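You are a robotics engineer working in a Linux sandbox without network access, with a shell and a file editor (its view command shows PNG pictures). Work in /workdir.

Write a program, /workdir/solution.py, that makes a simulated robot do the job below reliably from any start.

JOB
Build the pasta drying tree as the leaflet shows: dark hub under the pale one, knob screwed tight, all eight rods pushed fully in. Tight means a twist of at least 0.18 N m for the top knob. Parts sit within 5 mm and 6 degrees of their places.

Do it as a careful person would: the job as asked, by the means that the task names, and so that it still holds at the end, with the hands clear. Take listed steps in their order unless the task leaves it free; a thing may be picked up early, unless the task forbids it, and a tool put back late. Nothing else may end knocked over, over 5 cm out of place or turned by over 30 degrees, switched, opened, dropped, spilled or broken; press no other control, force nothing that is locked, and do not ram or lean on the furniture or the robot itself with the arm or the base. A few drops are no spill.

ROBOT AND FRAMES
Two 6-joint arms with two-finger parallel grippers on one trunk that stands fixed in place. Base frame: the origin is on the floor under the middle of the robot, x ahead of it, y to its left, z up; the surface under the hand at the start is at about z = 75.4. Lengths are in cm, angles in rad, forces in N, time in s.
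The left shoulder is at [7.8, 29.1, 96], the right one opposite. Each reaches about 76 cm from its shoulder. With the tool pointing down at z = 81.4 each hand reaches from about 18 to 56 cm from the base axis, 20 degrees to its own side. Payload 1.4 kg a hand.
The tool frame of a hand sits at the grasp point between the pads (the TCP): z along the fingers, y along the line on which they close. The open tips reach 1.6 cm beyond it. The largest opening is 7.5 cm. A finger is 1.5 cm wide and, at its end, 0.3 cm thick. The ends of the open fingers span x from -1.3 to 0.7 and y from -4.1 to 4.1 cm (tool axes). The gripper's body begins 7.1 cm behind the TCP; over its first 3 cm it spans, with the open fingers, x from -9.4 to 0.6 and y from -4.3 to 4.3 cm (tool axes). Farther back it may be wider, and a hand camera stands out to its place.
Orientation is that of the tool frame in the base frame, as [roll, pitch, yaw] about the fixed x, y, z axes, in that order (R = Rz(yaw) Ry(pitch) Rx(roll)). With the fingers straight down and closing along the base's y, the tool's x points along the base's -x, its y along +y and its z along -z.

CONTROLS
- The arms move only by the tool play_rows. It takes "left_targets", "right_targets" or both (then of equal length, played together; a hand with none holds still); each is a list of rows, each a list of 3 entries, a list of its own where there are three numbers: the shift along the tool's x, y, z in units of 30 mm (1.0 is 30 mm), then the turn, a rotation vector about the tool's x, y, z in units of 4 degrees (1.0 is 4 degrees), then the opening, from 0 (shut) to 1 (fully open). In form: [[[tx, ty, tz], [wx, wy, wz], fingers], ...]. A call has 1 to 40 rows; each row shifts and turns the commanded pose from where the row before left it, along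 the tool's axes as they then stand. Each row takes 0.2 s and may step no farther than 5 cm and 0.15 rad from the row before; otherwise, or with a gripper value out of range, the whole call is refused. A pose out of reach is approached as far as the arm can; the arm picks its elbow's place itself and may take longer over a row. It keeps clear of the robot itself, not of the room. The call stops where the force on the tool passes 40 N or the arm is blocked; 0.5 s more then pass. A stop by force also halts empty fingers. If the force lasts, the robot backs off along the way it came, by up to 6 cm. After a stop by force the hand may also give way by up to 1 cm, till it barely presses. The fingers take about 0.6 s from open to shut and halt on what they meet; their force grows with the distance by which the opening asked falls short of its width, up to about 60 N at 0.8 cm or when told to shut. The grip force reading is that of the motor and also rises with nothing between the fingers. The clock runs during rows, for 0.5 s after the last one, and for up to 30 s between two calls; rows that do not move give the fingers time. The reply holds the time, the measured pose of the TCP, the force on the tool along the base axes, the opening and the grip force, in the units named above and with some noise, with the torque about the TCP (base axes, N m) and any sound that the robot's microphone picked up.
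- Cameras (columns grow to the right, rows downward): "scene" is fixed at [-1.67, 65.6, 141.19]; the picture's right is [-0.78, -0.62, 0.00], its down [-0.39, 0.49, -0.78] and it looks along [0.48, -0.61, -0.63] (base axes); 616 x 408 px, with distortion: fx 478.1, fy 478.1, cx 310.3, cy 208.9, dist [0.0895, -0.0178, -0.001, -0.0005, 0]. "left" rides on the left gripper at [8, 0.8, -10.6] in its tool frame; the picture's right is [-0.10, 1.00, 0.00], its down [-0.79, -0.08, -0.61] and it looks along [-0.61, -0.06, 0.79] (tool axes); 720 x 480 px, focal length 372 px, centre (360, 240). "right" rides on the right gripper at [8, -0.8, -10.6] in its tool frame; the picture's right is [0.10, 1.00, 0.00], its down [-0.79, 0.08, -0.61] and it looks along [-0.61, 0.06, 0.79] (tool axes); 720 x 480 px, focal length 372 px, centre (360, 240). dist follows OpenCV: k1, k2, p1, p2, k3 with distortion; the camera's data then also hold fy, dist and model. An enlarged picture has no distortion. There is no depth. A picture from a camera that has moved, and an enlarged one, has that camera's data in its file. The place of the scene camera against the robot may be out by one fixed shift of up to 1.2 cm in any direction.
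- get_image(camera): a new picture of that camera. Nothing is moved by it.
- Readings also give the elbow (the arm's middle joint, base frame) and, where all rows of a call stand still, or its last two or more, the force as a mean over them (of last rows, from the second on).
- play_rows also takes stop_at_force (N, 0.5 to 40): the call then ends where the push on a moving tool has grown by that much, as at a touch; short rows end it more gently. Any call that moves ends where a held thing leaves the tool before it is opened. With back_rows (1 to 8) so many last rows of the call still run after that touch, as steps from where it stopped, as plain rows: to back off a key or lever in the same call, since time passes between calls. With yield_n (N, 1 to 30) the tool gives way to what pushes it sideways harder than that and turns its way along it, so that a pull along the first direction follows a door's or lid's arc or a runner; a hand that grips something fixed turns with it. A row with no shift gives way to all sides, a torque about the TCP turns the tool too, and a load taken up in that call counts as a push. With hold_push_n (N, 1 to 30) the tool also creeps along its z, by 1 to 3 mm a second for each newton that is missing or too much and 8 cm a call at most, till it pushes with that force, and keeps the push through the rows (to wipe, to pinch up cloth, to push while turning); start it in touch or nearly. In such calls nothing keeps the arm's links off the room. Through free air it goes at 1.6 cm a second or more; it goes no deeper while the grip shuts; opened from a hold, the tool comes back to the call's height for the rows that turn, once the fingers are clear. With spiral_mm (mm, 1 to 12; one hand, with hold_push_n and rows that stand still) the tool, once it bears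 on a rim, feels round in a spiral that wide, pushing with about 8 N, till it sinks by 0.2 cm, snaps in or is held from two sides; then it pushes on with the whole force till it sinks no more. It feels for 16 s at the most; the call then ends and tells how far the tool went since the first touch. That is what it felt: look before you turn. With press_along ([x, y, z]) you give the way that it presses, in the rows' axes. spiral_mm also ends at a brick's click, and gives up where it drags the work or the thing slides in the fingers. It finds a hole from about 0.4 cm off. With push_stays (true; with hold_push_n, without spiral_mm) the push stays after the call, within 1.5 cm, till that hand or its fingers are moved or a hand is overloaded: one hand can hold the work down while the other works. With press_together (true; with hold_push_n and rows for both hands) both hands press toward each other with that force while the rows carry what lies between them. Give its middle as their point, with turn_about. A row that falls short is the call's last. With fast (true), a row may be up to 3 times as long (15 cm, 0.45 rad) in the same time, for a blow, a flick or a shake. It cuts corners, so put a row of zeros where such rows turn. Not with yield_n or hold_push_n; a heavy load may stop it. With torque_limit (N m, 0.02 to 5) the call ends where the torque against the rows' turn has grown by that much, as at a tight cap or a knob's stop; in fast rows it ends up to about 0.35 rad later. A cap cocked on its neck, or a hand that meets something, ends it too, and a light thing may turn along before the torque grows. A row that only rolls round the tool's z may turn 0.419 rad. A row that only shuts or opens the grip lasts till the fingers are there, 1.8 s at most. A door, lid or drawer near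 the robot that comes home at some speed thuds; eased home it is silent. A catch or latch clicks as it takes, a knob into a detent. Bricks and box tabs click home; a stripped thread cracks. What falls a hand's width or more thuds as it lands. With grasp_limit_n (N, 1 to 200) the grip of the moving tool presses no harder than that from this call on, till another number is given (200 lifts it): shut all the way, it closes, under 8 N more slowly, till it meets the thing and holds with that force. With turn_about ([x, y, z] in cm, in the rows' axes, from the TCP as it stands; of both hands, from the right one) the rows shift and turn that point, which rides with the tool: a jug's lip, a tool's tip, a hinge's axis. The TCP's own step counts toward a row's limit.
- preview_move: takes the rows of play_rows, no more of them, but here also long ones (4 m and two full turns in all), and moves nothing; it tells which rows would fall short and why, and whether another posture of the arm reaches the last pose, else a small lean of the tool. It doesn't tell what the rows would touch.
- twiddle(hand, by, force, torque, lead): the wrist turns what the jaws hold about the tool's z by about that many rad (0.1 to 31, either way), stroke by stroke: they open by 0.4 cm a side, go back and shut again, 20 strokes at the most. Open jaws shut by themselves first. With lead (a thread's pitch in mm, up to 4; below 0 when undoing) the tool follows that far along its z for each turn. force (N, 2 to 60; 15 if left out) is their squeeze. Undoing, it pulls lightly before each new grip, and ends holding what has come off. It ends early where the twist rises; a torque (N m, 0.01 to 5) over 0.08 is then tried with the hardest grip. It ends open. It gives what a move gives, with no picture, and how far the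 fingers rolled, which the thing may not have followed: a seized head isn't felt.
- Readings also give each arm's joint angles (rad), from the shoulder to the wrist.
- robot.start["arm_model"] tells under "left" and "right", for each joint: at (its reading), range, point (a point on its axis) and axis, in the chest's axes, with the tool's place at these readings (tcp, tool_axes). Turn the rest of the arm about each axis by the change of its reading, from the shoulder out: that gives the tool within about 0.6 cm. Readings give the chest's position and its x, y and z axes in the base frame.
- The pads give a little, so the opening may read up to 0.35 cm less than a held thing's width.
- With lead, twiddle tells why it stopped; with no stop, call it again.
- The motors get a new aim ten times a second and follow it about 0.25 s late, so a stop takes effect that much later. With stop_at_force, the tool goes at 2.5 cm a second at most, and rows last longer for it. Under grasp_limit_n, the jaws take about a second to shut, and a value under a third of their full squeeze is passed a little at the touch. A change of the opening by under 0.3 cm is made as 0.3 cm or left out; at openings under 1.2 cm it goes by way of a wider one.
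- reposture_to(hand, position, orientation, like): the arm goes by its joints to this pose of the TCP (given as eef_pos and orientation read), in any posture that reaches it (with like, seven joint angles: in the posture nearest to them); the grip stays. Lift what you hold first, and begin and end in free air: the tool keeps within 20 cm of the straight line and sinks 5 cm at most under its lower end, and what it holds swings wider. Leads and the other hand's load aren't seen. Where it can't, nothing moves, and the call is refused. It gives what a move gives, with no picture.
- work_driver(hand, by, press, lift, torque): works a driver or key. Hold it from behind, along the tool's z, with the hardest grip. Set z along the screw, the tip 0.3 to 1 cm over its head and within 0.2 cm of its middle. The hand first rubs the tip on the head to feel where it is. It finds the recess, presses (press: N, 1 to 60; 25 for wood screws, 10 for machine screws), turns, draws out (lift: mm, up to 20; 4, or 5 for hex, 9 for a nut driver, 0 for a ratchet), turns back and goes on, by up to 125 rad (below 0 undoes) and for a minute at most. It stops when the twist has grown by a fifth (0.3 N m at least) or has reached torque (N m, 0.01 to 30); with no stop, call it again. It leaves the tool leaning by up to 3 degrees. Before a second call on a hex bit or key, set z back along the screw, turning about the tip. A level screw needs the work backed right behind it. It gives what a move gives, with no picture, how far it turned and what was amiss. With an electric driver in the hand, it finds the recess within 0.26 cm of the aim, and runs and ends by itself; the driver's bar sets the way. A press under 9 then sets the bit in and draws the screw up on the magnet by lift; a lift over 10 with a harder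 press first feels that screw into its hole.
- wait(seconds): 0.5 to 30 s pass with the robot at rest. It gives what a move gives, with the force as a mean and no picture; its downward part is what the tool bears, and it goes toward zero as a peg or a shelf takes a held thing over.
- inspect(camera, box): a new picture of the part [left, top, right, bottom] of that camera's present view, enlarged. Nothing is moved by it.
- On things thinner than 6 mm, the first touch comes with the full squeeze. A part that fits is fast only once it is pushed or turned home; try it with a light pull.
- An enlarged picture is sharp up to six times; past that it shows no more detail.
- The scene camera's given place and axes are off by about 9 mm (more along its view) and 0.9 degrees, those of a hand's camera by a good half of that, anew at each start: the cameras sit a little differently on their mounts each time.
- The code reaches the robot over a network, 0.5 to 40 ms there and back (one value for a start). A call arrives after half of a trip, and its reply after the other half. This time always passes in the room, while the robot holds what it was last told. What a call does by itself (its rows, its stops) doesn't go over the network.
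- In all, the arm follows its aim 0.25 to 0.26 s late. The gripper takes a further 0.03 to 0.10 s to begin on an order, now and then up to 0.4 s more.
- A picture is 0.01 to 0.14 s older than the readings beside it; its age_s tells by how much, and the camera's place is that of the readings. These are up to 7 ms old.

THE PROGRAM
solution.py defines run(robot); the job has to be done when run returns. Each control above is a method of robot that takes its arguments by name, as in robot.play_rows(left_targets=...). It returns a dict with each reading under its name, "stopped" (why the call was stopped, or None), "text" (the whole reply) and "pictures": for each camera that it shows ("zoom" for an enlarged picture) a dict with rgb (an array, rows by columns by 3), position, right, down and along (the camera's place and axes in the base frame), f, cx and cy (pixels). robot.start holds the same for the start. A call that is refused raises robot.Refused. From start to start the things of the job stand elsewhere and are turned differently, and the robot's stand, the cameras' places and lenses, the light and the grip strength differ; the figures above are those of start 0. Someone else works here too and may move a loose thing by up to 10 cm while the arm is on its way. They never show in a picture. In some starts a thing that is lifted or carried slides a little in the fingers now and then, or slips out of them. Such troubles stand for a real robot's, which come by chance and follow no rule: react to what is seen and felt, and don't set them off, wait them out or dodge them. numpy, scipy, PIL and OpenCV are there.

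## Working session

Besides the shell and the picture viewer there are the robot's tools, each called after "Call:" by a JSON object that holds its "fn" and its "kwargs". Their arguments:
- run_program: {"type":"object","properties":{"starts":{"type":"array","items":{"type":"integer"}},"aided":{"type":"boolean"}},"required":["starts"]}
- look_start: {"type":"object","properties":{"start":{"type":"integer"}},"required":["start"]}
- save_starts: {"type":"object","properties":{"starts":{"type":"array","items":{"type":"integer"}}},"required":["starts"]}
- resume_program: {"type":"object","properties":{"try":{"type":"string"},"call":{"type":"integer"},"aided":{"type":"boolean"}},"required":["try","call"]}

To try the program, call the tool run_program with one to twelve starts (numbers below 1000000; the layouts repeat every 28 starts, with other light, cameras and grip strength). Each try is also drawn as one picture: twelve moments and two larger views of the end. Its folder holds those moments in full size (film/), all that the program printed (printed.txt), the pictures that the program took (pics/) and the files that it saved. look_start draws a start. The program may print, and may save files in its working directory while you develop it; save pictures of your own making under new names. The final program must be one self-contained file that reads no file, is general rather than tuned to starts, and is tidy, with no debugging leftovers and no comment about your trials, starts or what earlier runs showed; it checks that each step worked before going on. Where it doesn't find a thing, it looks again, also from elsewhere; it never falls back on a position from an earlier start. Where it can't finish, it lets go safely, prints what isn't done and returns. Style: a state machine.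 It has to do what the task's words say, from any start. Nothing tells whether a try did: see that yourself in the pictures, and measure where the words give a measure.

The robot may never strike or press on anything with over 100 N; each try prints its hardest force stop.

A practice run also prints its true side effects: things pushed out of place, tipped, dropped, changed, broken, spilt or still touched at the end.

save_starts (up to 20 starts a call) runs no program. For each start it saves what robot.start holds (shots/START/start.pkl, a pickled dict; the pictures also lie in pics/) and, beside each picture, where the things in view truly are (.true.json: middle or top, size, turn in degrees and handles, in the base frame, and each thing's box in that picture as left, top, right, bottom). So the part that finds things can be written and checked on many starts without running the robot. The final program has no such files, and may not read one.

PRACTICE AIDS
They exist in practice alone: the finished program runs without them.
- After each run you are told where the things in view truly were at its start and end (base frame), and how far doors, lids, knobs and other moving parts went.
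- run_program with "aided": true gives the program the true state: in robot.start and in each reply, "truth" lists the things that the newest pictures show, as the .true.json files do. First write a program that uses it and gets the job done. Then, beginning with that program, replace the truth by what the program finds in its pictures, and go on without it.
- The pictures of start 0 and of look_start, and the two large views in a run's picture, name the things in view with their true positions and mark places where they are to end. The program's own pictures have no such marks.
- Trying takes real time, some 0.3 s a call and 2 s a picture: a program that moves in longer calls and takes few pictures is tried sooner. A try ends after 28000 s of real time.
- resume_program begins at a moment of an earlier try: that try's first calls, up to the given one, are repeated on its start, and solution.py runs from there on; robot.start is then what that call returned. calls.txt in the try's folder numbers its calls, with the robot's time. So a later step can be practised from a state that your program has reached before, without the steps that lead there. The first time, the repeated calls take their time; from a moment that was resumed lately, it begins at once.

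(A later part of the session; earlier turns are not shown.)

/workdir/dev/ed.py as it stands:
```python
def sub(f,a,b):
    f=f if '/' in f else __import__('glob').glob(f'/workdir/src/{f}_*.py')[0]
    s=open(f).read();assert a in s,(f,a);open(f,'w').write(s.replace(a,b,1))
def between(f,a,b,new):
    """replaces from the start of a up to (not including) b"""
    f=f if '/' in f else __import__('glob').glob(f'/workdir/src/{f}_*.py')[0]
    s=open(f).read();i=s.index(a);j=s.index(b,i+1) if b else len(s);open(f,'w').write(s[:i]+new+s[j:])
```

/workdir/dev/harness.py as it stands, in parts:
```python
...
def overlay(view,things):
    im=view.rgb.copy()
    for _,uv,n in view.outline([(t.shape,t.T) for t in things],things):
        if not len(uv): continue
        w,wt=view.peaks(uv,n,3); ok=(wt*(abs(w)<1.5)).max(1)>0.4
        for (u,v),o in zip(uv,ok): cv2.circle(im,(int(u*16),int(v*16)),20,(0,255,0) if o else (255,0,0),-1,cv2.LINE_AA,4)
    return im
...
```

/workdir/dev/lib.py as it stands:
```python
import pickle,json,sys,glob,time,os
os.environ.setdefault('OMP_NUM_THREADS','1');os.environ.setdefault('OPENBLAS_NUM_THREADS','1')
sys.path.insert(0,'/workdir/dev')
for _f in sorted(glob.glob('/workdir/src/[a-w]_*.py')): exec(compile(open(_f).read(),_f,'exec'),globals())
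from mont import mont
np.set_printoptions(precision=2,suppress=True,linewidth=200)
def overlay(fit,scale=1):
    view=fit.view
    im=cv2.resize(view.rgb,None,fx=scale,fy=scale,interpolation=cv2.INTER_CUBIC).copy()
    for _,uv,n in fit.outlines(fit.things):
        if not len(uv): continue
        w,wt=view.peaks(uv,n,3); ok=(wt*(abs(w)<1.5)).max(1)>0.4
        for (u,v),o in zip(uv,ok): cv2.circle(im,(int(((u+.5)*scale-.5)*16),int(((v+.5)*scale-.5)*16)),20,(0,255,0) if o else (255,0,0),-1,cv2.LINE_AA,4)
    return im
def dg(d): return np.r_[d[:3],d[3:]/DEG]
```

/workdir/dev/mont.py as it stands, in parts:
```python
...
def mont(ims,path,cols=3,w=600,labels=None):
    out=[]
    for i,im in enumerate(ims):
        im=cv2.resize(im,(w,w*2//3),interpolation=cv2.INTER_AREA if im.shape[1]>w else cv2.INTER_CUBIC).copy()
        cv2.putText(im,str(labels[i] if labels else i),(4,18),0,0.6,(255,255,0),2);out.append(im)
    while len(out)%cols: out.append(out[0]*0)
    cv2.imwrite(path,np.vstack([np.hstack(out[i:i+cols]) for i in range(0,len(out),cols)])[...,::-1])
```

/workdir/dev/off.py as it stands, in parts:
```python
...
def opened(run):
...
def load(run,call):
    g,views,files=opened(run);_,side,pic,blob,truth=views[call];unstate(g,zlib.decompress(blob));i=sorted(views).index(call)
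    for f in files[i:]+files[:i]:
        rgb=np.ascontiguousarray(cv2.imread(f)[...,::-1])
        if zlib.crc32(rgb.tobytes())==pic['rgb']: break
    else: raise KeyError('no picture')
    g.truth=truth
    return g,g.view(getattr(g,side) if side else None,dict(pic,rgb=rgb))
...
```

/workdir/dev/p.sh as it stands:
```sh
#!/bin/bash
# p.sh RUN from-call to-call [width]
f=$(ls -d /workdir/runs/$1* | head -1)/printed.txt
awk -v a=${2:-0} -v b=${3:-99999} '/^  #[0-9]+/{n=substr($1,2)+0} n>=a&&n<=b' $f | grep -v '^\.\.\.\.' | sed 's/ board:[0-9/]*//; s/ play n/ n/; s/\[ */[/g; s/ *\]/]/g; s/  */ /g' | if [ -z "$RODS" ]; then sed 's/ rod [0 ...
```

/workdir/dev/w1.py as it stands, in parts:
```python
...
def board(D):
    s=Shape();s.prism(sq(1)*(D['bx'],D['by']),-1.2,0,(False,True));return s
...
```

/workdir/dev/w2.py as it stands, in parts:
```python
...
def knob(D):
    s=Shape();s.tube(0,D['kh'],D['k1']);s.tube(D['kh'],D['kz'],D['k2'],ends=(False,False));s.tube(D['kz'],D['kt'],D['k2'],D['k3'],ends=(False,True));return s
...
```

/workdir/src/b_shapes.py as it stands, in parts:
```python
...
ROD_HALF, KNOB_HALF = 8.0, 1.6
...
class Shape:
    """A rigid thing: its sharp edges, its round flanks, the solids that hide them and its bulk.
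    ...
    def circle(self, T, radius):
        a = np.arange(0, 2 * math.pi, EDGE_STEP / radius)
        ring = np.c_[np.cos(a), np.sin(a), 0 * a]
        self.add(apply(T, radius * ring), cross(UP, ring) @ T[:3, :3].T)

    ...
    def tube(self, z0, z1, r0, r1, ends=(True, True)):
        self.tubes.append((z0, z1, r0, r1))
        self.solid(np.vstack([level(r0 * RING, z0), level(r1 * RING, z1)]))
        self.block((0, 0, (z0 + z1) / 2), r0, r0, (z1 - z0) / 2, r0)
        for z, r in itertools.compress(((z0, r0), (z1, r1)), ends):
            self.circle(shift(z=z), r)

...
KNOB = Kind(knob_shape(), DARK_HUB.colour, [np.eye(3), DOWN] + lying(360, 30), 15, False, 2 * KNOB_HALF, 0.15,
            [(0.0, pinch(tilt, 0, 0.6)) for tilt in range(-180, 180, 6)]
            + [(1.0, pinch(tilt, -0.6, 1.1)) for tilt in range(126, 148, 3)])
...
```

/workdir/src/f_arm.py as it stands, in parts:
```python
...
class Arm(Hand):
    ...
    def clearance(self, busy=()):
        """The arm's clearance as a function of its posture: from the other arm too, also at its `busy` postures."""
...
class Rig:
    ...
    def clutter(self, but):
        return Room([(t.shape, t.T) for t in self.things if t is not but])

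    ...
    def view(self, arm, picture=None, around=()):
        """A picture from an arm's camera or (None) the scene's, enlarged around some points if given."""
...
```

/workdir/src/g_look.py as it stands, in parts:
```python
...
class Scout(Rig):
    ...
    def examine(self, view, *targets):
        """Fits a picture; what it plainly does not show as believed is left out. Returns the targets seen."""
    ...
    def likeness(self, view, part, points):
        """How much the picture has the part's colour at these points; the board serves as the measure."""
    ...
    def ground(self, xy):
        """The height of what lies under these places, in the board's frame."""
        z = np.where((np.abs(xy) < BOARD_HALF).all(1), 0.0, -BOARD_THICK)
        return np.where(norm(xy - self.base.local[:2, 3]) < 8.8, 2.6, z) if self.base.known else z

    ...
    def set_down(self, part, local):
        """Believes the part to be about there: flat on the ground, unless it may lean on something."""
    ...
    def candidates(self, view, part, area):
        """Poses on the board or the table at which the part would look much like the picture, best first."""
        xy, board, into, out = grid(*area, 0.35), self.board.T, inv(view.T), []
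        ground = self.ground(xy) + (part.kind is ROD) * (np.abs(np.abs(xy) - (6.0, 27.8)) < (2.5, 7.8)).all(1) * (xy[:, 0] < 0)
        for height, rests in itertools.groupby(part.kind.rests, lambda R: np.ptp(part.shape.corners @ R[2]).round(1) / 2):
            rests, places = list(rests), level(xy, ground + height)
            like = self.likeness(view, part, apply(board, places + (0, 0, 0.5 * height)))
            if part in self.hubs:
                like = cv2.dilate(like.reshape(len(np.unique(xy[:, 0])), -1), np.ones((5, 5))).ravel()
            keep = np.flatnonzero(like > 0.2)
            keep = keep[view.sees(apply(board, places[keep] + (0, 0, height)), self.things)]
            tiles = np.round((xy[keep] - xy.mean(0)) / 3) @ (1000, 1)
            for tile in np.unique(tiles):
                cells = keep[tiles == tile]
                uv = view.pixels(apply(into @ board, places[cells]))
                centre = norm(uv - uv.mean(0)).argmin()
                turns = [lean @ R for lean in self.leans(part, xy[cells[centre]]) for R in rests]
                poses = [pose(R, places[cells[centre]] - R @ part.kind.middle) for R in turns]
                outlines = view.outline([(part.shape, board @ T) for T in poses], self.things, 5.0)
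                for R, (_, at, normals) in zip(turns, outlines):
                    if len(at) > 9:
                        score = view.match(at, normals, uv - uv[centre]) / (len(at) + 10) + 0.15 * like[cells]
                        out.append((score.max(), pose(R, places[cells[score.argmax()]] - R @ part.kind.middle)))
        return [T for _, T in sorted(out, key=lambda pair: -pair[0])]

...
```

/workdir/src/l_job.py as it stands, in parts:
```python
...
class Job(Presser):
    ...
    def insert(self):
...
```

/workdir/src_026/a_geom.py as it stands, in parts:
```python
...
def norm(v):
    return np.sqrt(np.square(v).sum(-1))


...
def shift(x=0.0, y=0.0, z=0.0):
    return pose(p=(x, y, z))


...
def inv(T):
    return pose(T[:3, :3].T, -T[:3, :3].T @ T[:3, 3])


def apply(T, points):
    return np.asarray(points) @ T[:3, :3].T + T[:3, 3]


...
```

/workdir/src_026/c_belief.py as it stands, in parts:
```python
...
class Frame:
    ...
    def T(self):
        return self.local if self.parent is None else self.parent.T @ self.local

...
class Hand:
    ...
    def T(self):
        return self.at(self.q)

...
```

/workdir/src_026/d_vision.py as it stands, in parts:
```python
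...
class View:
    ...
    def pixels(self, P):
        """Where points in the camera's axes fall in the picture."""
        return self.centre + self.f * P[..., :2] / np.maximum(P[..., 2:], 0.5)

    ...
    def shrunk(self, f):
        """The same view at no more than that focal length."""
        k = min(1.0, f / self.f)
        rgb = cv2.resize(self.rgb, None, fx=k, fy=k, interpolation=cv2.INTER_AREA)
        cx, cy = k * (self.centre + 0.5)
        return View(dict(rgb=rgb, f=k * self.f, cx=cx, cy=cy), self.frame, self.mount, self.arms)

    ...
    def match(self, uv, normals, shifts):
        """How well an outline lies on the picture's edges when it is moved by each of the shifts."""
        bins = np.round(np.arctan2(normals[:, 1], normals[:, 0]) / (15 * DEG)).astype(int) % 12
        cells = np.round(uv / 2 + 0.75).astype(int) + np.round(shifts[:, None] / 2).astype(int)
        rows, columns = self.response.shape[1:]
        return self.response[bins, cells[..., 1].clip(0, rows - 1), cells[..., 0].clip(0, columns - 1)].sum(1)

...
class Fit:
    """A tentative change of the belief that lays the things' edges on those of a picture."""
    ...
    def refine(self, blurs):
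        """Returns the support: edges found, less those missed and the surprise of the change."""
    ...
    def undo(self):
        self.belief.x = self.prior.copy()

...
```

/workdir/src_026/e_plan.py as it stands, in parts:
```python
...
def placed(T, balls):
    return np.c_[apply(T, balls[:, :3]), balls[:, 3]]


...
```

```bash
cd /workdir/dev && python3 t35.py 026_start95 153 knob; cp /tmp/a.jpg /tmp/b.jpg; ./p.sh 026_start100 170 222 200 | cut -c1-220
```

```text
[{'name': 'top knob', 'centre': [52.6, -31.3, 78.2], 'size': [3.2, 3.2, 3.2], 'yaw': -58.0, 'tilt': 0, 'foot_top_z': [76.6, 79.8]}]
believed [ 52.2  -31.77  77.93] 15.60646420113695 -24.253688398677014
112 candidates
[ 15.06 -24.1    1.6 ] [-0.89  0.    0.45] -> [ 51.79 -31.72  77.91] [-0.84  0.08  0.54] merit 0.56 58/95 cost 0.6 like 0.38 clear -0.37
[ 16.46 -24.1    0.3 ] [0. 0. 1.] -> [ 52.78 -31.72  77.22] [-0.14 -0.01  0.99] merit 0.76 50/58 cost 1.8 like 0.34 clear -0.85
[ 14.71 -23.75   1.6 ] [-0.87  0.5   0.  ] -> [ 51.58 -31.33  77.91] [-0.86  0.51  0.07] merit 0.43 44/93 cost 0.6 like 0.36 clear -0.10
[ 14.71 -24.1    1.5 ] [-0.45  0.   -0.89] -> [ 51.91 -31.73  77.53] [-0.33 -0.   -0.94] merit 0.51 50/88 cost 2.8 like 0.43 clear -0.49
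[ 15.06 -24.1    1.6 ] [-1.  0.  0.] -> [ 52.14 -31.72  77.41] [-0.98  0.04 -0.22] merit 0.44 40/80 cost 3.7 like 0.50 clear -0.73
[ 14.71 -24.1    1.5 ] [ 0.  0. -1.] -> [ 51.87 -31.73  77.86] [ 0.14 -0.02 -0.99] merit 0.30 29/86 cost 2.1 like 0.38 clear -0.09
[ 14.71 -23.75   1.6 ] [-0.45 -0.87  0.23] -> [ 51.61 -31.49  78.06] [-0.32 -0.92  0.25] merit 0.48 49/93 cost 1.0 like 0.38 clear -0.33
[ 14.71 -24.1    1.6 ] [-0.5  -0.87  0.  ] -> [ 51.69 -31.77  77.85] [-0.51 -0.85 -0.11] merit 0.40 38/87 cost 1.1 like 0.38 clear -0.15
[ 16.46 -24.1    0.3 ] [0.45 0.   0.89] -> [ 52.6  -31.77  77.16] [ 0.41 -0.03  0.91] merit 0.62 41/59 cost 1.9 like 0.30 clear -0.74
clash [ 16.11 -24.1    0.4 ] [ 0.87 -0.5   0.  ] -1.199999999999997
[ 14.71 -24.1    1.6 ] [-0. -1.  0.] -> [ 51.82 -31.6   77.67] [-0.07 -0.98 -0.17] merit 0.32 37/102 cost 2.3 like 0.37 clear -0.59
[ 14.71 -24.1    1.6 ] [-0. -1.  0.] -> [ 51.79 -31.72  77.81] [-0.04 -1.   -0.09] merit 0.37 41/101 cost 1.3 like 0.32 clear -0.17
[ 14.71 -24.1    1.6 ] [0. 1. 0.] -> [ 51.69 -31.62  78.06] [ 0.17  0.99 -0.02] merit 0.48 53/102 cost 1.4 like 0.47 clear -0.21
[ 16.46 -24.1    0.4 ] [ 0.89  0.   -0.45] -> [ 53.   -31.78  76.9 ] [ 0.87 -0.04 -0.48] merit 0.42 45/99 cost 0.3 like 0.30 clear -0.59
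[ 14.71 -23.75   1.6 ] [-0.77  0.5   0.39] -> [ 51.45 -31.35  78.26] [-0.87  0.37  0.33] merit 0.52 54/96 cost 1.5 like 0.38 clear -0.11
[ 14.71 -23.75   1.6 ] [ 0.45 -0.87 -0.23] -> [ 51.49 -31.48  78.3 ] [ 0.53 -0.84 -0.13] merit 0.30 35/105 cost 1.1 like 0.38 clear -0.06
[ 17.51 -23.4    0.4 ] [ 0.77  0.5  -0.39] -> [ 53.91 -30.86  76.97] [ 0.76  0.44 -0.48] merit 0.48 59/106 cost 0.8 like 0.16 clear -0.32
[ 17.16 -24.1    0.4 ] [ 0.89  0.   -0.45] -> [ 53.15 -31.66  77.01] [ 0.63  0.04 -0.78] merit 0.75 71/84 cost 6.3 like 0.34 clear -0.40
[ 17.16 -23.4    0.4 ] [-0.45 -0.87  0.23] -> [ 53.3  -30.97  76.99] [-0.46 -0.86  0.22] merit 0.31 26/75 cost 0.9 like 0.35 clear -0.55
[ 17.16 -23.4    0.4 ] [-0.45  0.87  0.23] -> [ 53.17 -30.85  76.78] [-0.26  0.88  0.4 ] merit 0.35 28/69 cost 2.7 like 0.28 clear -0.94
[ 17.16 -24.1    0.3 ] [0.45 0.   0.89] -> [ 53.62 -31.71  76.27] [0.79 0.02 0.62] merit 0.41 31/63 cost 5.2 like 0.25 clear -0.75
 #170 t364.7 L n14 p[48.35 10.6 107.46] F[-3.2 0.1 -3.1] M[0.07 -0.16 0.06] g7.45 0 
 #171 look left f773 hand[0.1 -0.03 -0.01 0.07 0.14 0.05] post:15/16 dark hub:166/177 pale hub:175/192 | post[0.15 0. 0.1 -0.04 0.31 0.96] pale hub[0.22 -0.19 0.05 0.4 0.23 0.56]
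> seen_in_seat pale hub True h -0.05+-0.04 T:post[53.0,8.0,92.0]y-90t0 pale[53.0,8.0,103.5]y-136t0 base[53.0,8.0,78.9]y-90t0
the pale hub is in its place
== LOCATE knob call 171 t365 wall 875
 #172 t369.5 R n19 p[62.95 -13.42 86.31] F[6.5 2.6 -0.2] M[-0.03 0.03 -0.03] g3.71 0 
 #173 look right f372 hand[0.05 0.15 -0.16 0.03 -0.16 -0.27] knob:23/29 | 
 #174 look right f913 hand[-0.06 -0.01 -0.03 -0.01 -0.1 -0.02] knob:67/76 | knob[-0.04 0. 0.03 0.25 -0.26 -0.09]
> spot knob True [66.87 -12.76 77.91] z[-0.06 -0. 1.]
== GRASP knob call 174 t370 wall 882
 #175 t372.3 R n1 p[62.73 -13.24 85.75] F[4.1 1.5 -0.1] M[-0.02 0.03 0.04] g5.11 0 
 #176 t374.5 R n8 p[63.3 -12. 81.23] F[9.2 3.2 -2.1] M[-0.05 0.06 0.07] g5.11 0 
 #177 look right f372 hand[0.09 0.08 -0.01 -0.37 0. -0.15] knob:29/34 | knob[0.17 -0.05 -0. 0.1 0.27 -1.14]
 #178 t378.7 R n17 p[66.4 -12.63 78.11] F[-2.2 -0.8 0.3] M[-0.04 0.02 0.02] g5.11 0 
 #179 t382.3 R n15 p[66.62 -12.39 78.65] F[6.8 3.2 -0.9] M[0. 0.09 0.] g5.11 0 
 #180 t385.8 R n15 p[66.51 -12.57 78.16] F[2.2 1.7 -0.3] M[0.05 0.06 0.04] g5.11 0 
 #181 t387.7 R n1 p[66.6 -12.59 78.27] F[1. -0.4 0.4] M[0.03 0. -0.03] g3.08 58 {'grasp_limit_n': 200} 
> take knob right z[0.68 -0.18 -0.71]
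 #182 t388.8 R n3 p[66.68 -12.63 80.13] F[4. 2.3 -2.] M[0.01 -0.04 -0.02] g3.08 58 
== PRESENT knob call 182 t389 wall 908
 #183 look right f372 hand[-0.01 -0.04 0.07 -0.03 -0.08 0.03] knob:37/41 | knob[0.09 -0.03 -0.13 1.4 5.22 -0.01]
== REGRIP knob call 183 t389 wall 909
 #184 t393.9 R n19 p[38.32 -8.43 80.68] F[0.3 -1.7 -0.6] M[-0.04 0.06 0.03] g3.08 58 
 #185 look right f372 hand[-0.09 0.09 0.17 0.05 0.03 -0.03] base:99/117 post:39/43 knob:38/42 | knob[-0.12 0. 0.04 -0.51 -0.29 0.]
 #186 t399.6 R n16 p[38.42 -8.46 78.8] F[-1.1 0.1 0.5] M[0.02 -0.01 0.01] g3.08 58 
 #187 t400.6 R n2 p[38.61 -8.27 78.42] F[-2. -0.4 1.3] M[-0.05 0.01 -0.02] g3.08 58 
 #188 t401.3 R n1 p[38.61 -8.23 78.48] F[2.8 3.5 -0.8] M[-0.07 0.08 -0.02] g3.08 58 
 #189 t402.7 R n1 p[38.58 -8.22 78.43] F[-0.2 0.3 -0.7] M[-0.04 0.01 0.] g5.07 0 
 #190 t404.2 R n5 p[35.3 -8.29 81.45] F[3.1 2.7 -2.8] M[0.09 -0.02 0.08] g5.07 0 
== LOCATE knob call 190 t404 wall 939
 #191 t408.6 R n19 p[38.05 -8.96 87.17] F[-7.3 -4.2 -1.4] M[-0.01 -0.1 -0.06] g5.07 0 
 #192 look right f372 hand[-0.12 -0.08 0.04 -0.11 -0.12 -0.06] base:46/66 knob:34/44 | 
 #193 look right f738 hand[-0.11 -0.16 0.42 -0.45 -0.28 -0.08] base:8/10 knob:59/90 | knob[-0.25 -0.06 0.39 -0.35 0.15 -1.99]
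> spot knob True [38.85 -8.32 77.97] z[-0. -0.01 1.]
== GRASP knob call 193 t409 wall 950
 #194 t414.1 L n1 p[48.13 10.52 107.46] F[0.5 0.1 -0.3] M[-0.05 -0.01 -0.03] g5.07 0 
 #195 t417.2 R n13 p[27.39 -31.24 100.97] F[1.2 1.2 1.] M[0.01 -0.03 -0.05] g5.07 0 
 #196 t422.6 L n23 p[34.74 -5.91 80.1] F[0.6 0.7 1.9] M[0.02 -0.02 -0.1] g5.07 0 
 #197 look left f372 hand[0.12 0.16 0.11 -0.21 0.21 0.2] base:34/39 post:57/59 dark hub:13/16 knob:43/51 | knob[-0.1 -0.23 0.18 -0.43 -0.06 -0.21]
 #198 t427.2 L n18 p[38.19 -8.05 78.13] F[-0.9 2.7 1.4] M[-0.04 -0.02 0.02] g5.07 0 
 #199 t428.2 L n1 p[38.23 -8.02 78.14] F[-0.3 -0.1 0.1] M[-0.01 -0.02 0.04] g0.0 40 {'grasp_limit_n': 200} 
!! TROUBLE GRASP the fingers missed the knob
GRASP: the fingers missed the knob
== RECOVER knob call 199 t428 wall 970 T:post[53.0,8.0,92.0]y-90t0 dark[53.0,8.0,100.7]y-90t0 pale[53.0,8.0,103.5]y-136t0 knob[44.9,-5.7,78.2]y53t0 base[53.0,8.0,78.9]y-90t0
 #200 t429.7 L wait n0 p[38.23 -8.02 78.15] F[-1.7 0.6 -0.8] M[-0.04 -0.04 0.03] g0.0 41 {'seconds': 1.0} 
 #200 t429.7 R wait n0 p[27.37 -31.23 100.96] F[1.5 1.3 0.5] M[0. -0.03 -0.05] g5.07 0 {'seconds': 1.0} 
 #201 t430.6 L n1 p[38.2 -7.97 78.07] F[0.1 0.2 -1.1] M[-0.02 -0.04 0.01] g1.91 0 
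 #202 t431.4 L repo n0 p[38.17 -8.04 78.12] F[-1.1 1.3 -1.3] M[-0.08 -0.07 -0.02] g1.91 0 
 #203 t432.9 L n5 p[34.71 -6.09 79.89] F[1.9 -2.1 -2.2] M[0.05 0. -0.04] g1.91 0 
 #204 t433.6 R repo n0 p[27.36 -31.23 100.95] F[0.6 0.5 0.] M[0. 0. -0.01] g5.07 0 
 #205 t439.1 L n24 p[27.61 30.84 101.79] F[0.9 -0.1 -1.9] M[0.03 -0.04 -0.01] g1.91 0 
 #206 t439.8 R n1 p[27.38 -31.26 100.94] F[-2.1 1. -5.] M[0. -0.01 -0.02] g5.07 0 
 #207 look left f1182 hand[-0.05 -0.02 0.02 0.09 -0.47 -0.08] base:257/271 post:58/59 | base[-0. 0.01 -0.26 0.09 0.52 0.53]
== LOCATE knob call 207 t440 wall 981
 #208 t443.4 R n13 p[37.93 -8.94 87.31] F[-1.4 -1.6 -0.8] M[-0.01 0.06 0.02] g5.07 0 
 #209 look right f372 hand[-0.12 -0.13 0.08 -0.08 -0.12 0.01] base:43/65 knob:0/44 | 
> spot knob False 
 #211 look left f372 hand[0.34 0.01 0.01 0.16 -0.28 -0.1] base:71/83 post:48/55 dark hub:26/42 pale hub:39/55 | 
 #211 look left f372 hand[0.01 0. -0.01 0. -0.01 0.01] base:70/82 post:49/56 dark hub:26/42 pale hub:38/54 knob:14/14 | knob[0.04 -0.04 -0. -0. 0.01 0.03]
> spot knob True [45.7 -6.18 78.01] z[0. -0. 1.]
 #212 t452.6 R n7 p[44.85 -6.68 87.36] F[-10.2 -6.6 -2.1] M[0.01 -0.06 0.01] g5.07 0 
 #213 look right f372 hand[-0. -0.08 -0.03 0.02 -0.02 0.05] base:70/99 knob:32/44 | 
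 #214 look right f700 hand[-0.01 0.02 -0.01 0.03 0.02 0.01] base:66/96 knob:58/72 | knob[0.02 0.02 -0.01 0.28 -0.16 0.82]
> spot knob True [45.42 -6.03 78.03] z[-0. -0.01 1.]
== GRASP knob call 214 t453 wall 1009
 #215 t457.8 L n1 p[27.3 30.88 101.69] F[0.4 0.9 -0.3] M[0.03 -0.06 0.01] g5.11 0 
 #216 t461.4 R n15 p[27.37 -31.19 100.97] F[1.3 0.2 1.6] M[-0.01 -0.01 -0.03] g5.07 0 
 #217 t465.4 L n17 p[42. -4.28 80.83] F[-3.4 4.1 2.] M[-0.03 -0.01 -0.06] g5.11 0 
 #218 look left f372 hand[0.08 0.13 0.09 -0.2 0.05 0.24] base:70/78 post:44/44 knob:39/39 | knob[0.22 -0.25 0.1 -0.24 0.23 -3.01]
 #219 t471.2 L n17 p[45.25 -6.11 78.58] F[-0.1 -0.5 0.2] M[0. 0.03 -0.02] g5.11 0 
 #220 t472.1 L n1 p[45.24 -6.12 78.56] F[-1.2 1.6 1.7] M[0.05 0.05 -0.04] g3.04 58 {'grasp_limit_n': 200} 
> take knob left z[0.69 -0.42 -0.59]
 #221 t473.3 L n3 p[45.31 -5.99 80.38] F[-4. 4.3 0.3] M[0. -0.02 0.03] g3.04 58 
== PRESENT knob call 221 t473 wall 1033
 #222 look left f372 hand[0.03 0.03 -0.02 -0.02 -0. -0.01] base:51/56 knob:30/31 | knob[-0.12 -0.19 0.06 -0.05 -0.58 -0.02]
```

View /tmp/b.jpg

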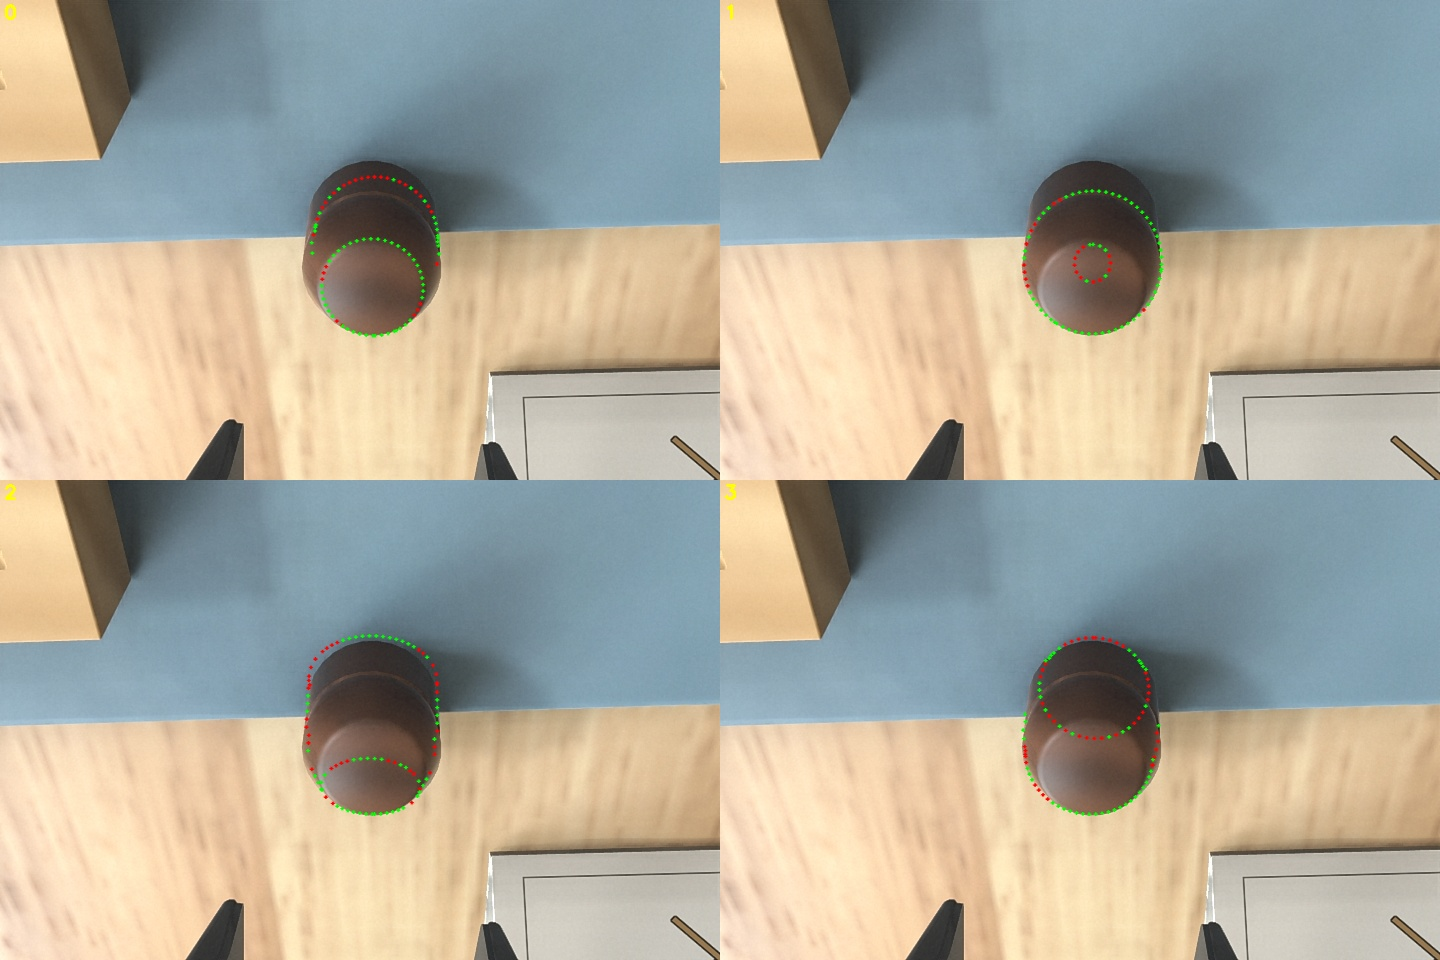

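```bash
cd /workdir/dev && cat > /tmp/t.py <<'E'
import sys;sys.path.insert(0,'/workdir/dev')
from off import *
import re
ims=[]
for run in ['026_start100','026_start77','026_start95']:
    g,views,files=opened(run);n=0;cs=[]
    for l in open(f'/workdir/runs/{run}/printed.txt'):
        m=re.match(r'  #(\d+)',l)
        if m: n=int(m[1])
        if l.startswith('> seen_in_seat knob'): cs.append(n)
    g,v=load(run,cs[-1]);g.examine(v,g.post,g.knob)
    c=v.pixels(apply(inv(v.T),g.knob.T[:3,3]));s=v.f/norm(g.knob.T[:3,3]-v.T[:3,3]);print(s)
    for im in (v.rgb,overlay(v,[g.knob])):
        h=int(2.6*s);ims.append(cv2.resize((255*(im[max(0,int(c[1])-h):int(c[1])+h,int(c[0])-h:int(c[0])+h]/255)**0.6).astype(np.uint8),(520,520),interpolation=cv2.INTER_CUBIC))
mont(ims[::2]+ims[1::2],'/tmp/a.jpg',cols=3,w=520,labels=list('abcdef'))
E
python3 /tmp/t.py
```

```text
44.664253198277144
45.203785009968485
43.69182098502334
```

View /tmp/a.jpg

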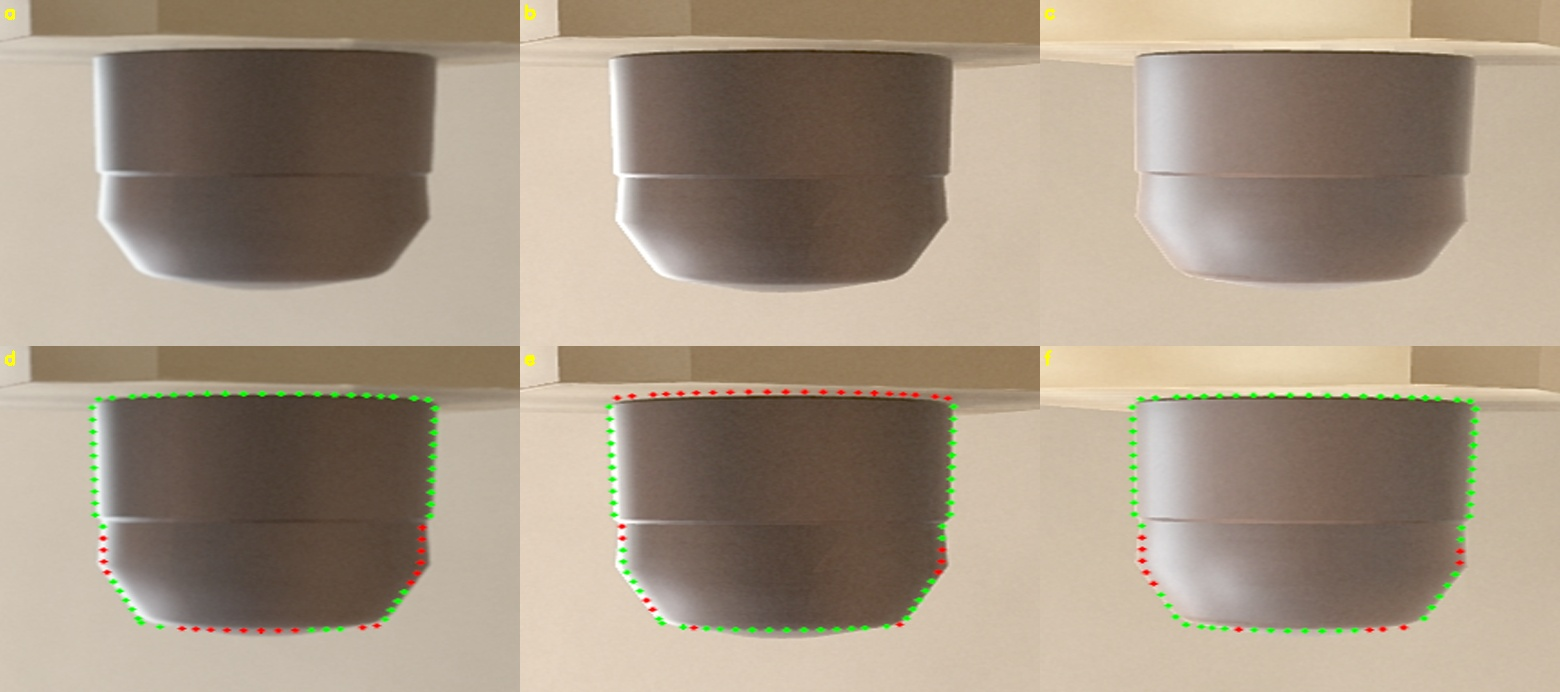

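```bash
cd /workdir && cat > /tmp/e1.py <<'E'
import sys;sys.path.insert(0,'/workdir/dev')
from ed import *
sub('g','''            tiles = np.round((xy[keep] - xy.mean(0)) / 3) @ (1000, 1)
''','''            tiles = np.round((xy[keep] - xy.mean(0)) / 3) @ (1000, 1) + ground[keep] / 10
''')
E
python3 /tmp/e1.py; cat > dev/t37.py <<'E'
# knob confirms: best right and best wrong orientation, for variants of the shape
from off import *
import sys,re,time
def shape(v):
    s = Shape()
    if v=='A':
        s.tube(-KNOB_HALF, 0.0, 1.6, 1.6, (True, False));s.tube(0.0, 0.65, 1.53, 1.53, (False, False));s.tube(0.65, 1.44, 1.53, 1.18, (False, True))
    else:
        s.tube(-KNOB_HALF, 0.0, 1.6, 1.6, (True, v=='C'));s.tube(0.0, 0.64, 1.53, 1.6, (False, False));s.tube(0.64, 1.44, 1.6, 1.14, (False, True))
    s.circle(shift(z=-KNOB_HALF), 0.42)
    return s
def sightings(self, view, part, area):
    part.anchor, tried, out = None, [], []
    others, room = self.things, self.clutter(part)
    middle = apply(self.board.T, (np.mean(area[:2]), np.mean(area[2:]), 0))
    coarse = view.shrunk(13 * norm(middle - view.T[:3, 3]))
    for T in self.candidates(coarse, part, area):
        place = apply(T, part.kind.middle)
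        near = [R for p, R in tried if norm(place - p) < 2]
        if len(tried) > 19: break
        if len(near) > 11 or sum(R[2] @ T[2, :3] > 0.9 for R in near) > 3: continue
        self.set_down(part, T)
        if room.clearance(placed(part.T, part.shape.balls)) < -1.0: continue
        tried.append((place, T[:3, :3]))
        rough, fit = Fit(self.belief, coarse, [part], others), Fit(self.belief, view, [part], others)
        rough.refine((4, 2.5, 1.5)); fit.refine((2, 1.2, 1))
        balls = placed(part.T, part.shape.balls)
        like=self.likeness(view, part, balls[:, :3]).mean()
        merit = fit.found.get(part, 0) / (fit.sought.get(part, 0) + 7) - 0.005 * fit.cost+ 0.3 * min(like - 0.3, 0)
        if like>.15 and room.clearance(balls)>-0.6: out.append((merit,part.local,room.clearance(balls),fit.sought.get(part,0)))
        fit.undo()
    part.anchor=None
    return sorted(out,key=lambda o:-o[0])
for run in sorted(r.split('/')[-1] for a in sys.argv[2:] for r in glob.glob(f'/workdir/runs/{a}*')):
    g,views,files=opened(run);n=0;todo=[]
    for l in open(f'/workdir/runs/{run}/printed.txt'):
        m=re.match(r'  #(\d+)',l)
        if m: n=int(m[1])
        if l.startswith('> spot knob'):
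            for c in (n,n+1):
                if c in views and c-1 in views and views[c][1] and views[c][1]==views[c-1][1] and views[c][2]['f']>380 and views[c-1][2]['f']<380 and c not in todo: todo.append(c)
    for c in todo[:3]:
        line=''
        for var in sys.argv[1]:
            g,v=load(run,c);p=g.knob
            if not p.known: break
            if var!='-': p.shape=KNOB.shape=shape(var)
            x,y,_=p.place
            t=[t for t in g.truth if 'knob' in t['name']];b=[t for t in g.truth if 'board' in t['name']]
            if not t or not b: break
            t=t[0];at=np.array(t['centre'])-(*b[0]['centre'][:2],76.6)
            o=sightings(g,v,p,(x-3,x+3,y-3,y+3))
            tilt=lambda L:math.degrees(math.acos(L[2,2].clip(-1,1)))
            good=[k for k in o if norm(k[1][:3,3]-at)<1.1 and abs(tilt(k[1])-t['tilt'])<15]
            bad=[k for k in o if not good or k[1][:3,2]@good[0][1][:3,2]<0.9 or norm(k[1][:3,3]-good[0][1][:3,3])>0.8]
            f=lambda k:f"{k[0][0]:.2f} t{tilt(k[0][1]):3.0f} c{k[0][2]:4.1f}" if k else '      -       '
            line+=f" | {f(good)} / {f(bad)}"
        if line: print(f'{run[9:]:>3} {c:3} t{t["tilt"]:2}',line,flush=True)
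    opened.cache_clear()
E
cd dev; (python3 t37.py ABC 026 > /tmp/o1.txt 2>&1 &  python3 t37.py ABC 025 024 > /tmp/o2.txt 2>&1; wait); cat /tmp/o1.txt /tmp/o2.txt
```

```text
100  16 t 0  | 0.72 t  0 c-0.0 / 0.61 t 89 c-0.0 | 0.67 t  0 c-0.0 / 0.64 t 89 c-0.0 | 0.82 t  5 c-0.4 / 0.53 t 36 c-0.3
100 174 t 0  | 0.74 t  0 c-0.0 / 0.68 t145 c-0.6 | 0.79 t  0 c-0.0 / 0.70 t145 c-0.6 | 0.83 t  0 c-0.0 / 0.69 t124 c-0.5
100 193 t 0  | 0.74 t  0 c-0.0 / 0.58 t154 c-0.5 | 0.76 t  0 c-0.0 / 0.58 t154 c-0.6 | 0.76 t  0 c-0.0 / 0.51 t180 c-0.0
108  16 t30  | 0.79 t 31 c-0.3 / 0.57 t112 c 0.0 | 0.88 t 30 c-0.1 / 0.59 t116 c 0.2 | 0.87 t 30 c-0.2 / 0.56 t 81 c-0.6
108 271 t30  | 0.81 t 31 c-0.3 / 0.57 t112 c-0.4 | 0.89 t 30 c-0.2 / 0.57 t117 c 0.0 | 0.88 t 30 c-0.2 / 0.57 t 80 c-0.6
108 307 t30  | 0.80 t 31 c-0.2 / 0.62 t 78 c-0.4 | 0.85 t 30 c-0.2 / 0.65 t 77 c-0.4 | 0.83 t 30 c-0.1 / 0.56 t 78 c-0.4
111  16 t88  | 0.85 t 90 c 0.9 / 0.64 t 93 c 0.2 | 0.82 t 89 c 0.9 / 0.68 t 93 c 0.2 | 0.79 t 89 c 0.9 / 0.62 t 73 c-0.1
111 169 t88  | 0.73 t 90 c 1.0 / 0.66 t 95 c 0.0 | 0.74 t 90 c 1.0 / 0.73 t 93 c 0.2 | 0.74 t 90 c 1.0 / 0.59 t 98 c-0.2
111 178 t88  | 0.77 t 90 c 1.0 / 0.62 t 95 c 0.4 | 0.82 t 89 c 1.0 / 0.72 t 94 c 0.0 | 0.57 t 98 c 0.2 / 0.57 t 92 c 0.4
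 57  22 t 0  | 0.78 t  0 c-0.0 / 0.55 t180 c-0.0 | 0.69 t  0 c-0.0 / 0.55 t180 c-0.0 | 0.70 t  0 c-0.0 / 0.60 t180 c-0.0
 57 159 t 0  | 0.80 t  1 c-0.0 / 0.54 t 90 c-0.0 | 0.73 t  0 c-0.0 / 0.58 t 90 c-0.0 | 0.81 t  0 c-0.0 / 0.60 t180 c-0.0
 59  34 t 0  | 0.83 t  2 c 0.1 / 0.52 t 85 c-0.4 | 0.86 t  4 c 0.2 / 0.58 t 84 c-0.4 | 0.83 t  2 c 0.1 / 0.57 t118 c-0.3
 59 166 t 0  | 0.89 t  3 c 0.0 / 0.59 t 62 c 0.1 | 0.89 t  4 c 0.3 / 0.61 t 61 c 0.3 | 0.86 t  5 c 0.0 / 0.57 t180 c-0.0
 62  16 t 0  | 0.80 t  0 c-0.0 / 0.54 t 90 c-0.0 | 0.75 t  0 c-0.0 / 0.53 t 90 c 0.0 | 0.83 t  0 c-0.0 / 0.56 t180 c-0.0
 62 144 t 0  | 0.68 t  0 c-0.0 / 0.52 t 90 c-0.0 | 0.75 t  0 c-0.0 / 0.52 t 90 c-0.0 | 0.83 t  0 c-0.0 / 0.49 t 90 c-0.0
 69  16 t 0  | 0.77 t  0 c-0.0 / 0.56 t 90 c 0.0 | 0.84 t  0 c 0.0 / 0.57 t 90 c-0.0 | 0.86 t  0 c 0.0 / 0.55 t180 c-0.0
 69 165 t 0  | 0.85 t  0 c-0.0 / 0.49 t 90 c 0.0 | 0.76 t  0 c-0.0 / 0.52 t 90 c-0.0 | 0.81 t  0 c-0.0 / 0.48 t 10 c-0.1
 71  16 t 0  | 0.83 t  3 c 0.1 / 0.49 t 88 c-0.2 | 0.85 t  4 c 0.3 / 0.53 t 87 c-0.3 | 0.85 t  3 c 0.2 / 0.55 t177 c 0.2
 71 159 t 0  | 0.86 t  3 c 0.1 / 0.56 t 90 c-0.0 | 0.76 t  0 c-0.0 / 0.55 t 90 c-0.0 | 0.77 t  0 c-0.0 / 0.56 t177 c 0.3
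 76  20 t 0  | 0.70 t  0 c-0.0 / 0.63 t 63 c-0.2 | 0.80 t  0 c-0.0 / 0.68 t 63 c-0.2 | 0.86 t  0 c-0.0 / 0.63 t180 c-0.0
 76 129 t 0  | 0.89 t  0 c-0.0 / 0.61 t 63 c-0.2 | 0.79 t  2 c-0.1 / 0.65 t 61 c-0.5 | 0.85 t  0 c-0.0 / 0.56 t 57 c-0.2
 77  22 t 0  | 0.81 t  1 c-0.1 / 0.64 t 63 c 0.3 | 0.81 t  3 c-0.1 / 0.68 t 63 c 0.2 | 0.83 t  1 c-0.1 / 0.69 t  2 c-0.5
 77 270 t 0  | 0.78 t  1 c-0.1 / 0.66 t 66 c 0.1 | 0.88 t  2 c-0.0 / 0.67 t 64 c 0.3 |       -        / 0.81 t134 c-0.2
 78  16 t 0  | 0.83 t  2 c-0.1 / 0.57 t120 c-0.4 | 0.85 t  4 c 0.1 / 0.61 t 73 c-0.6 | 0.86 t  3 c 0.1 / 0.59 t 63 c-0.3
 78 129 t 0  | 0.87 t  2 c 0.0 / 0.60 t 63 c-0.5 | 0.88 t  4 c 0.2 / 0.62 t 61 c-0.5 | 0.77 t  6 c 0.1 / 0.54 t 60 c-0.5
 78 158 t 0  | 0.81 t  0 c-0.0 / 0.49 t 90 c 0.0 | 0.76 t  0 c-0.0 / 0.48 t 90 c-0.0 | 0.81 t  0 c-0.0 / 0.54 t180 c-0.0
 95  40 t 0  | 0.80 t  1 c-0.0 / 0.57 t114 c-0.2 | 0.87 t  3 c 0.1 / 0.65 t 63 c-0.3 | 0.89 t  2 c 0.1 / 0.69 t140 c-0.4
 95 153 t 0  | 0.85 t  2 c 0.0 / 0.56 t 57 c-0.4 | 0.86 t  3 c 0.3 / 0.57 t 58 c-0.4 | 0.81 t  6 c-0.0 / 0.62 t177 c 0.2
 28 109 t 0  | 0.83 t  1 c-0.0 / 0.47 t180 c-0.0 | 0.74 t  0 c-0.0 / 0.51 t 90 c-0.0 | 0.82 t  0 c-0.0 / 0.50 t180 c-0.0
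 30 199 t88  | 0.68 t 94 c 0.1 / 0.66 t 90 c 0.7 | 0.67 t 92 c-0.0 / 0.64 t 73 c-0.0 | 0.67 t 90 c 0.7 / 0.69 t 93 c-0.3
 30 216 t90  | 0.88 t 90 c-0.0 / 0.60 t 90 c-0.0 | 0.89 t 90 c-0.0 / 0.58 t 90 c-0.0 | 0.91 t 90 c-0.0 / 0.53 t 90 c-0.0
 39 139 t 0  | 0.86 t  2 c 0.0 / 0.62 t138 c-0.5 | 0.85 t  4 c 0.2 / 0.73 t138 c-0.4 | 0.80 t  5 c 0.0 / 0.80 t144 c-0.4
 43 134 t 0  | 0.85 t  3 c 0.2 / 0.53 t 90 c-0.0 | 0.70 t  0 c-0.0 / 0.54 t 81 c-0.3 | 0.75 t  0 c-0.0 / 0.63 t178 c-0.3
 46 154 t 0  | 0.73 t  0 c-0.0 / 0.54 t180 c-0.0 | 0.74 t  0 c-0.0 / 0.56 t 90 c-0.0 | 0.83 t  0 c-0.0 / 0.60 t180 c-0.0
 54 151 t30  |       -        /       -        |       -        /       -        |       -        / 0.44 t 90 c 7.1
 54 173 t30  | 0.81 t 31 c-0.2 / 0.53 t 65 c-0.2 | 0.85 t 29 c-0.1 / 0.52 t 93 c-0.3 | 0.85 t 29 c-0.1 / 0.49 t 77 c-0.5
 54 190 t 0  | 0.80 t  0 c-0.0 / 0.51 t180 c-0.0 | 0.74 t  0 c-0.0 / 0.51 t180 c-0.0 | 0.83 t  0 c-0.0 / 0.55 t180 c-0.0
 56 120 t 0  | 0.81 t  0 c-0.0 / 0.50 t 90 c-0.0 | 0.72 t  0 c-0.0 / 0.51 t 90 c-0.0 | 0.82 t  0 c-0.0 / 0.47 t180 c-0.0
 58 129 t88  | 0.72 t 90 c 0.8 / 0.68 t 97 c 0.1 | 0.81 t 89 c 0.8 / 0.68 t 93 c-0.1 | 0.79 t 89 c 0.8 / 0.63 t 72 c 0.1
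 58 149 t90  | 0.86 t 90 c-0.0 / 0.52 t180 c-0.0 | 0.91 t 90 c-0.0 / 0.54 t180 c-0.0 | 0.89 t 90 c-0.0 / 0.48 t 90 c-0.0
 60 117 t90  | 0.88 t 90 c 1.6 / 0.58 t 63 c 0.9 | 0.88 t 90 c 1.6 / 0.64 t 27 c 1.4 | 0.86 t 90 c 1.6 / 0.54 t 63 c 0.7
 60 157 t90  | 0.79 t 90 c-0.0 / 0.53 t 90 c-0.0 | 0.82 t 90 c-0.0 / 0.50 t 90 c-0.0 | 0.83 t 90 c-0.0 / 0.52 t 90 c 0.0
 64 121 t 0  | 0.77 t  0 c 1.8 / 0.43 t 90 c 1.2 | 0.71 t  0 c 1.9 / 0.44 t 90 c 1.2 | 0.75 t  0 c 1.9 / 0.58 t180 c 1.1
 73 116 t25  | 0.84 t 26 c 0.1 / 0.60 t 86 c-0.4 | 0.87 t 25 c 0.1 / 0.58 t 82 c-0.5 | 0.89 t 25 c 0.1 / 0.55 t 82 c-0.6
 82 129 t30  |       -        / 0.13 t180 c 2.7 |       -        / 0.14 t180 c 2.7 |       -        / 0.15 t 90 c 2.4
 82 146 t30  |       -        / 0.36 t180 c 7.9 |       -        /       -        |       -        /       -       
 82 153 t30  | 0.84 t 30 c-0.3 / 0.58 t 75 c-0.4 | 0.90 t 29 c-0.2 / 0.61 t161 c-0.1 | 0.87 t 29 c-0.2 / 0.51 t 78 c-0.3
 83 143 t88  | 0.82 t 90 c 1.0 / 0.72 t 75 c-0.2 | 0.84 t 90 c 1.0 / 0.73 t 75 c-0.2 | 0.81 t 90 c 1.0 / 0.57 t  5 c 0.3
 83 152 t88  | 0.82 t 90 c 1.0 / 0.60 t 96 c-0.0 | 0.82 t 90 c 1.0 / 0.66 t 94 c 0.5 | 0.79 t 90 c 1.0 / 0.58 t 94 c 0.5
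 83 161 t88  | 0.82 t 90 c 1.0 / 0.66 t 95 c 0.0 | 0.81 t 90 c 1.0 / 0.69 t 93 c 0.5 | 0.78 t 90 c 1.0 / 0.60 t 92 c 0.3
```

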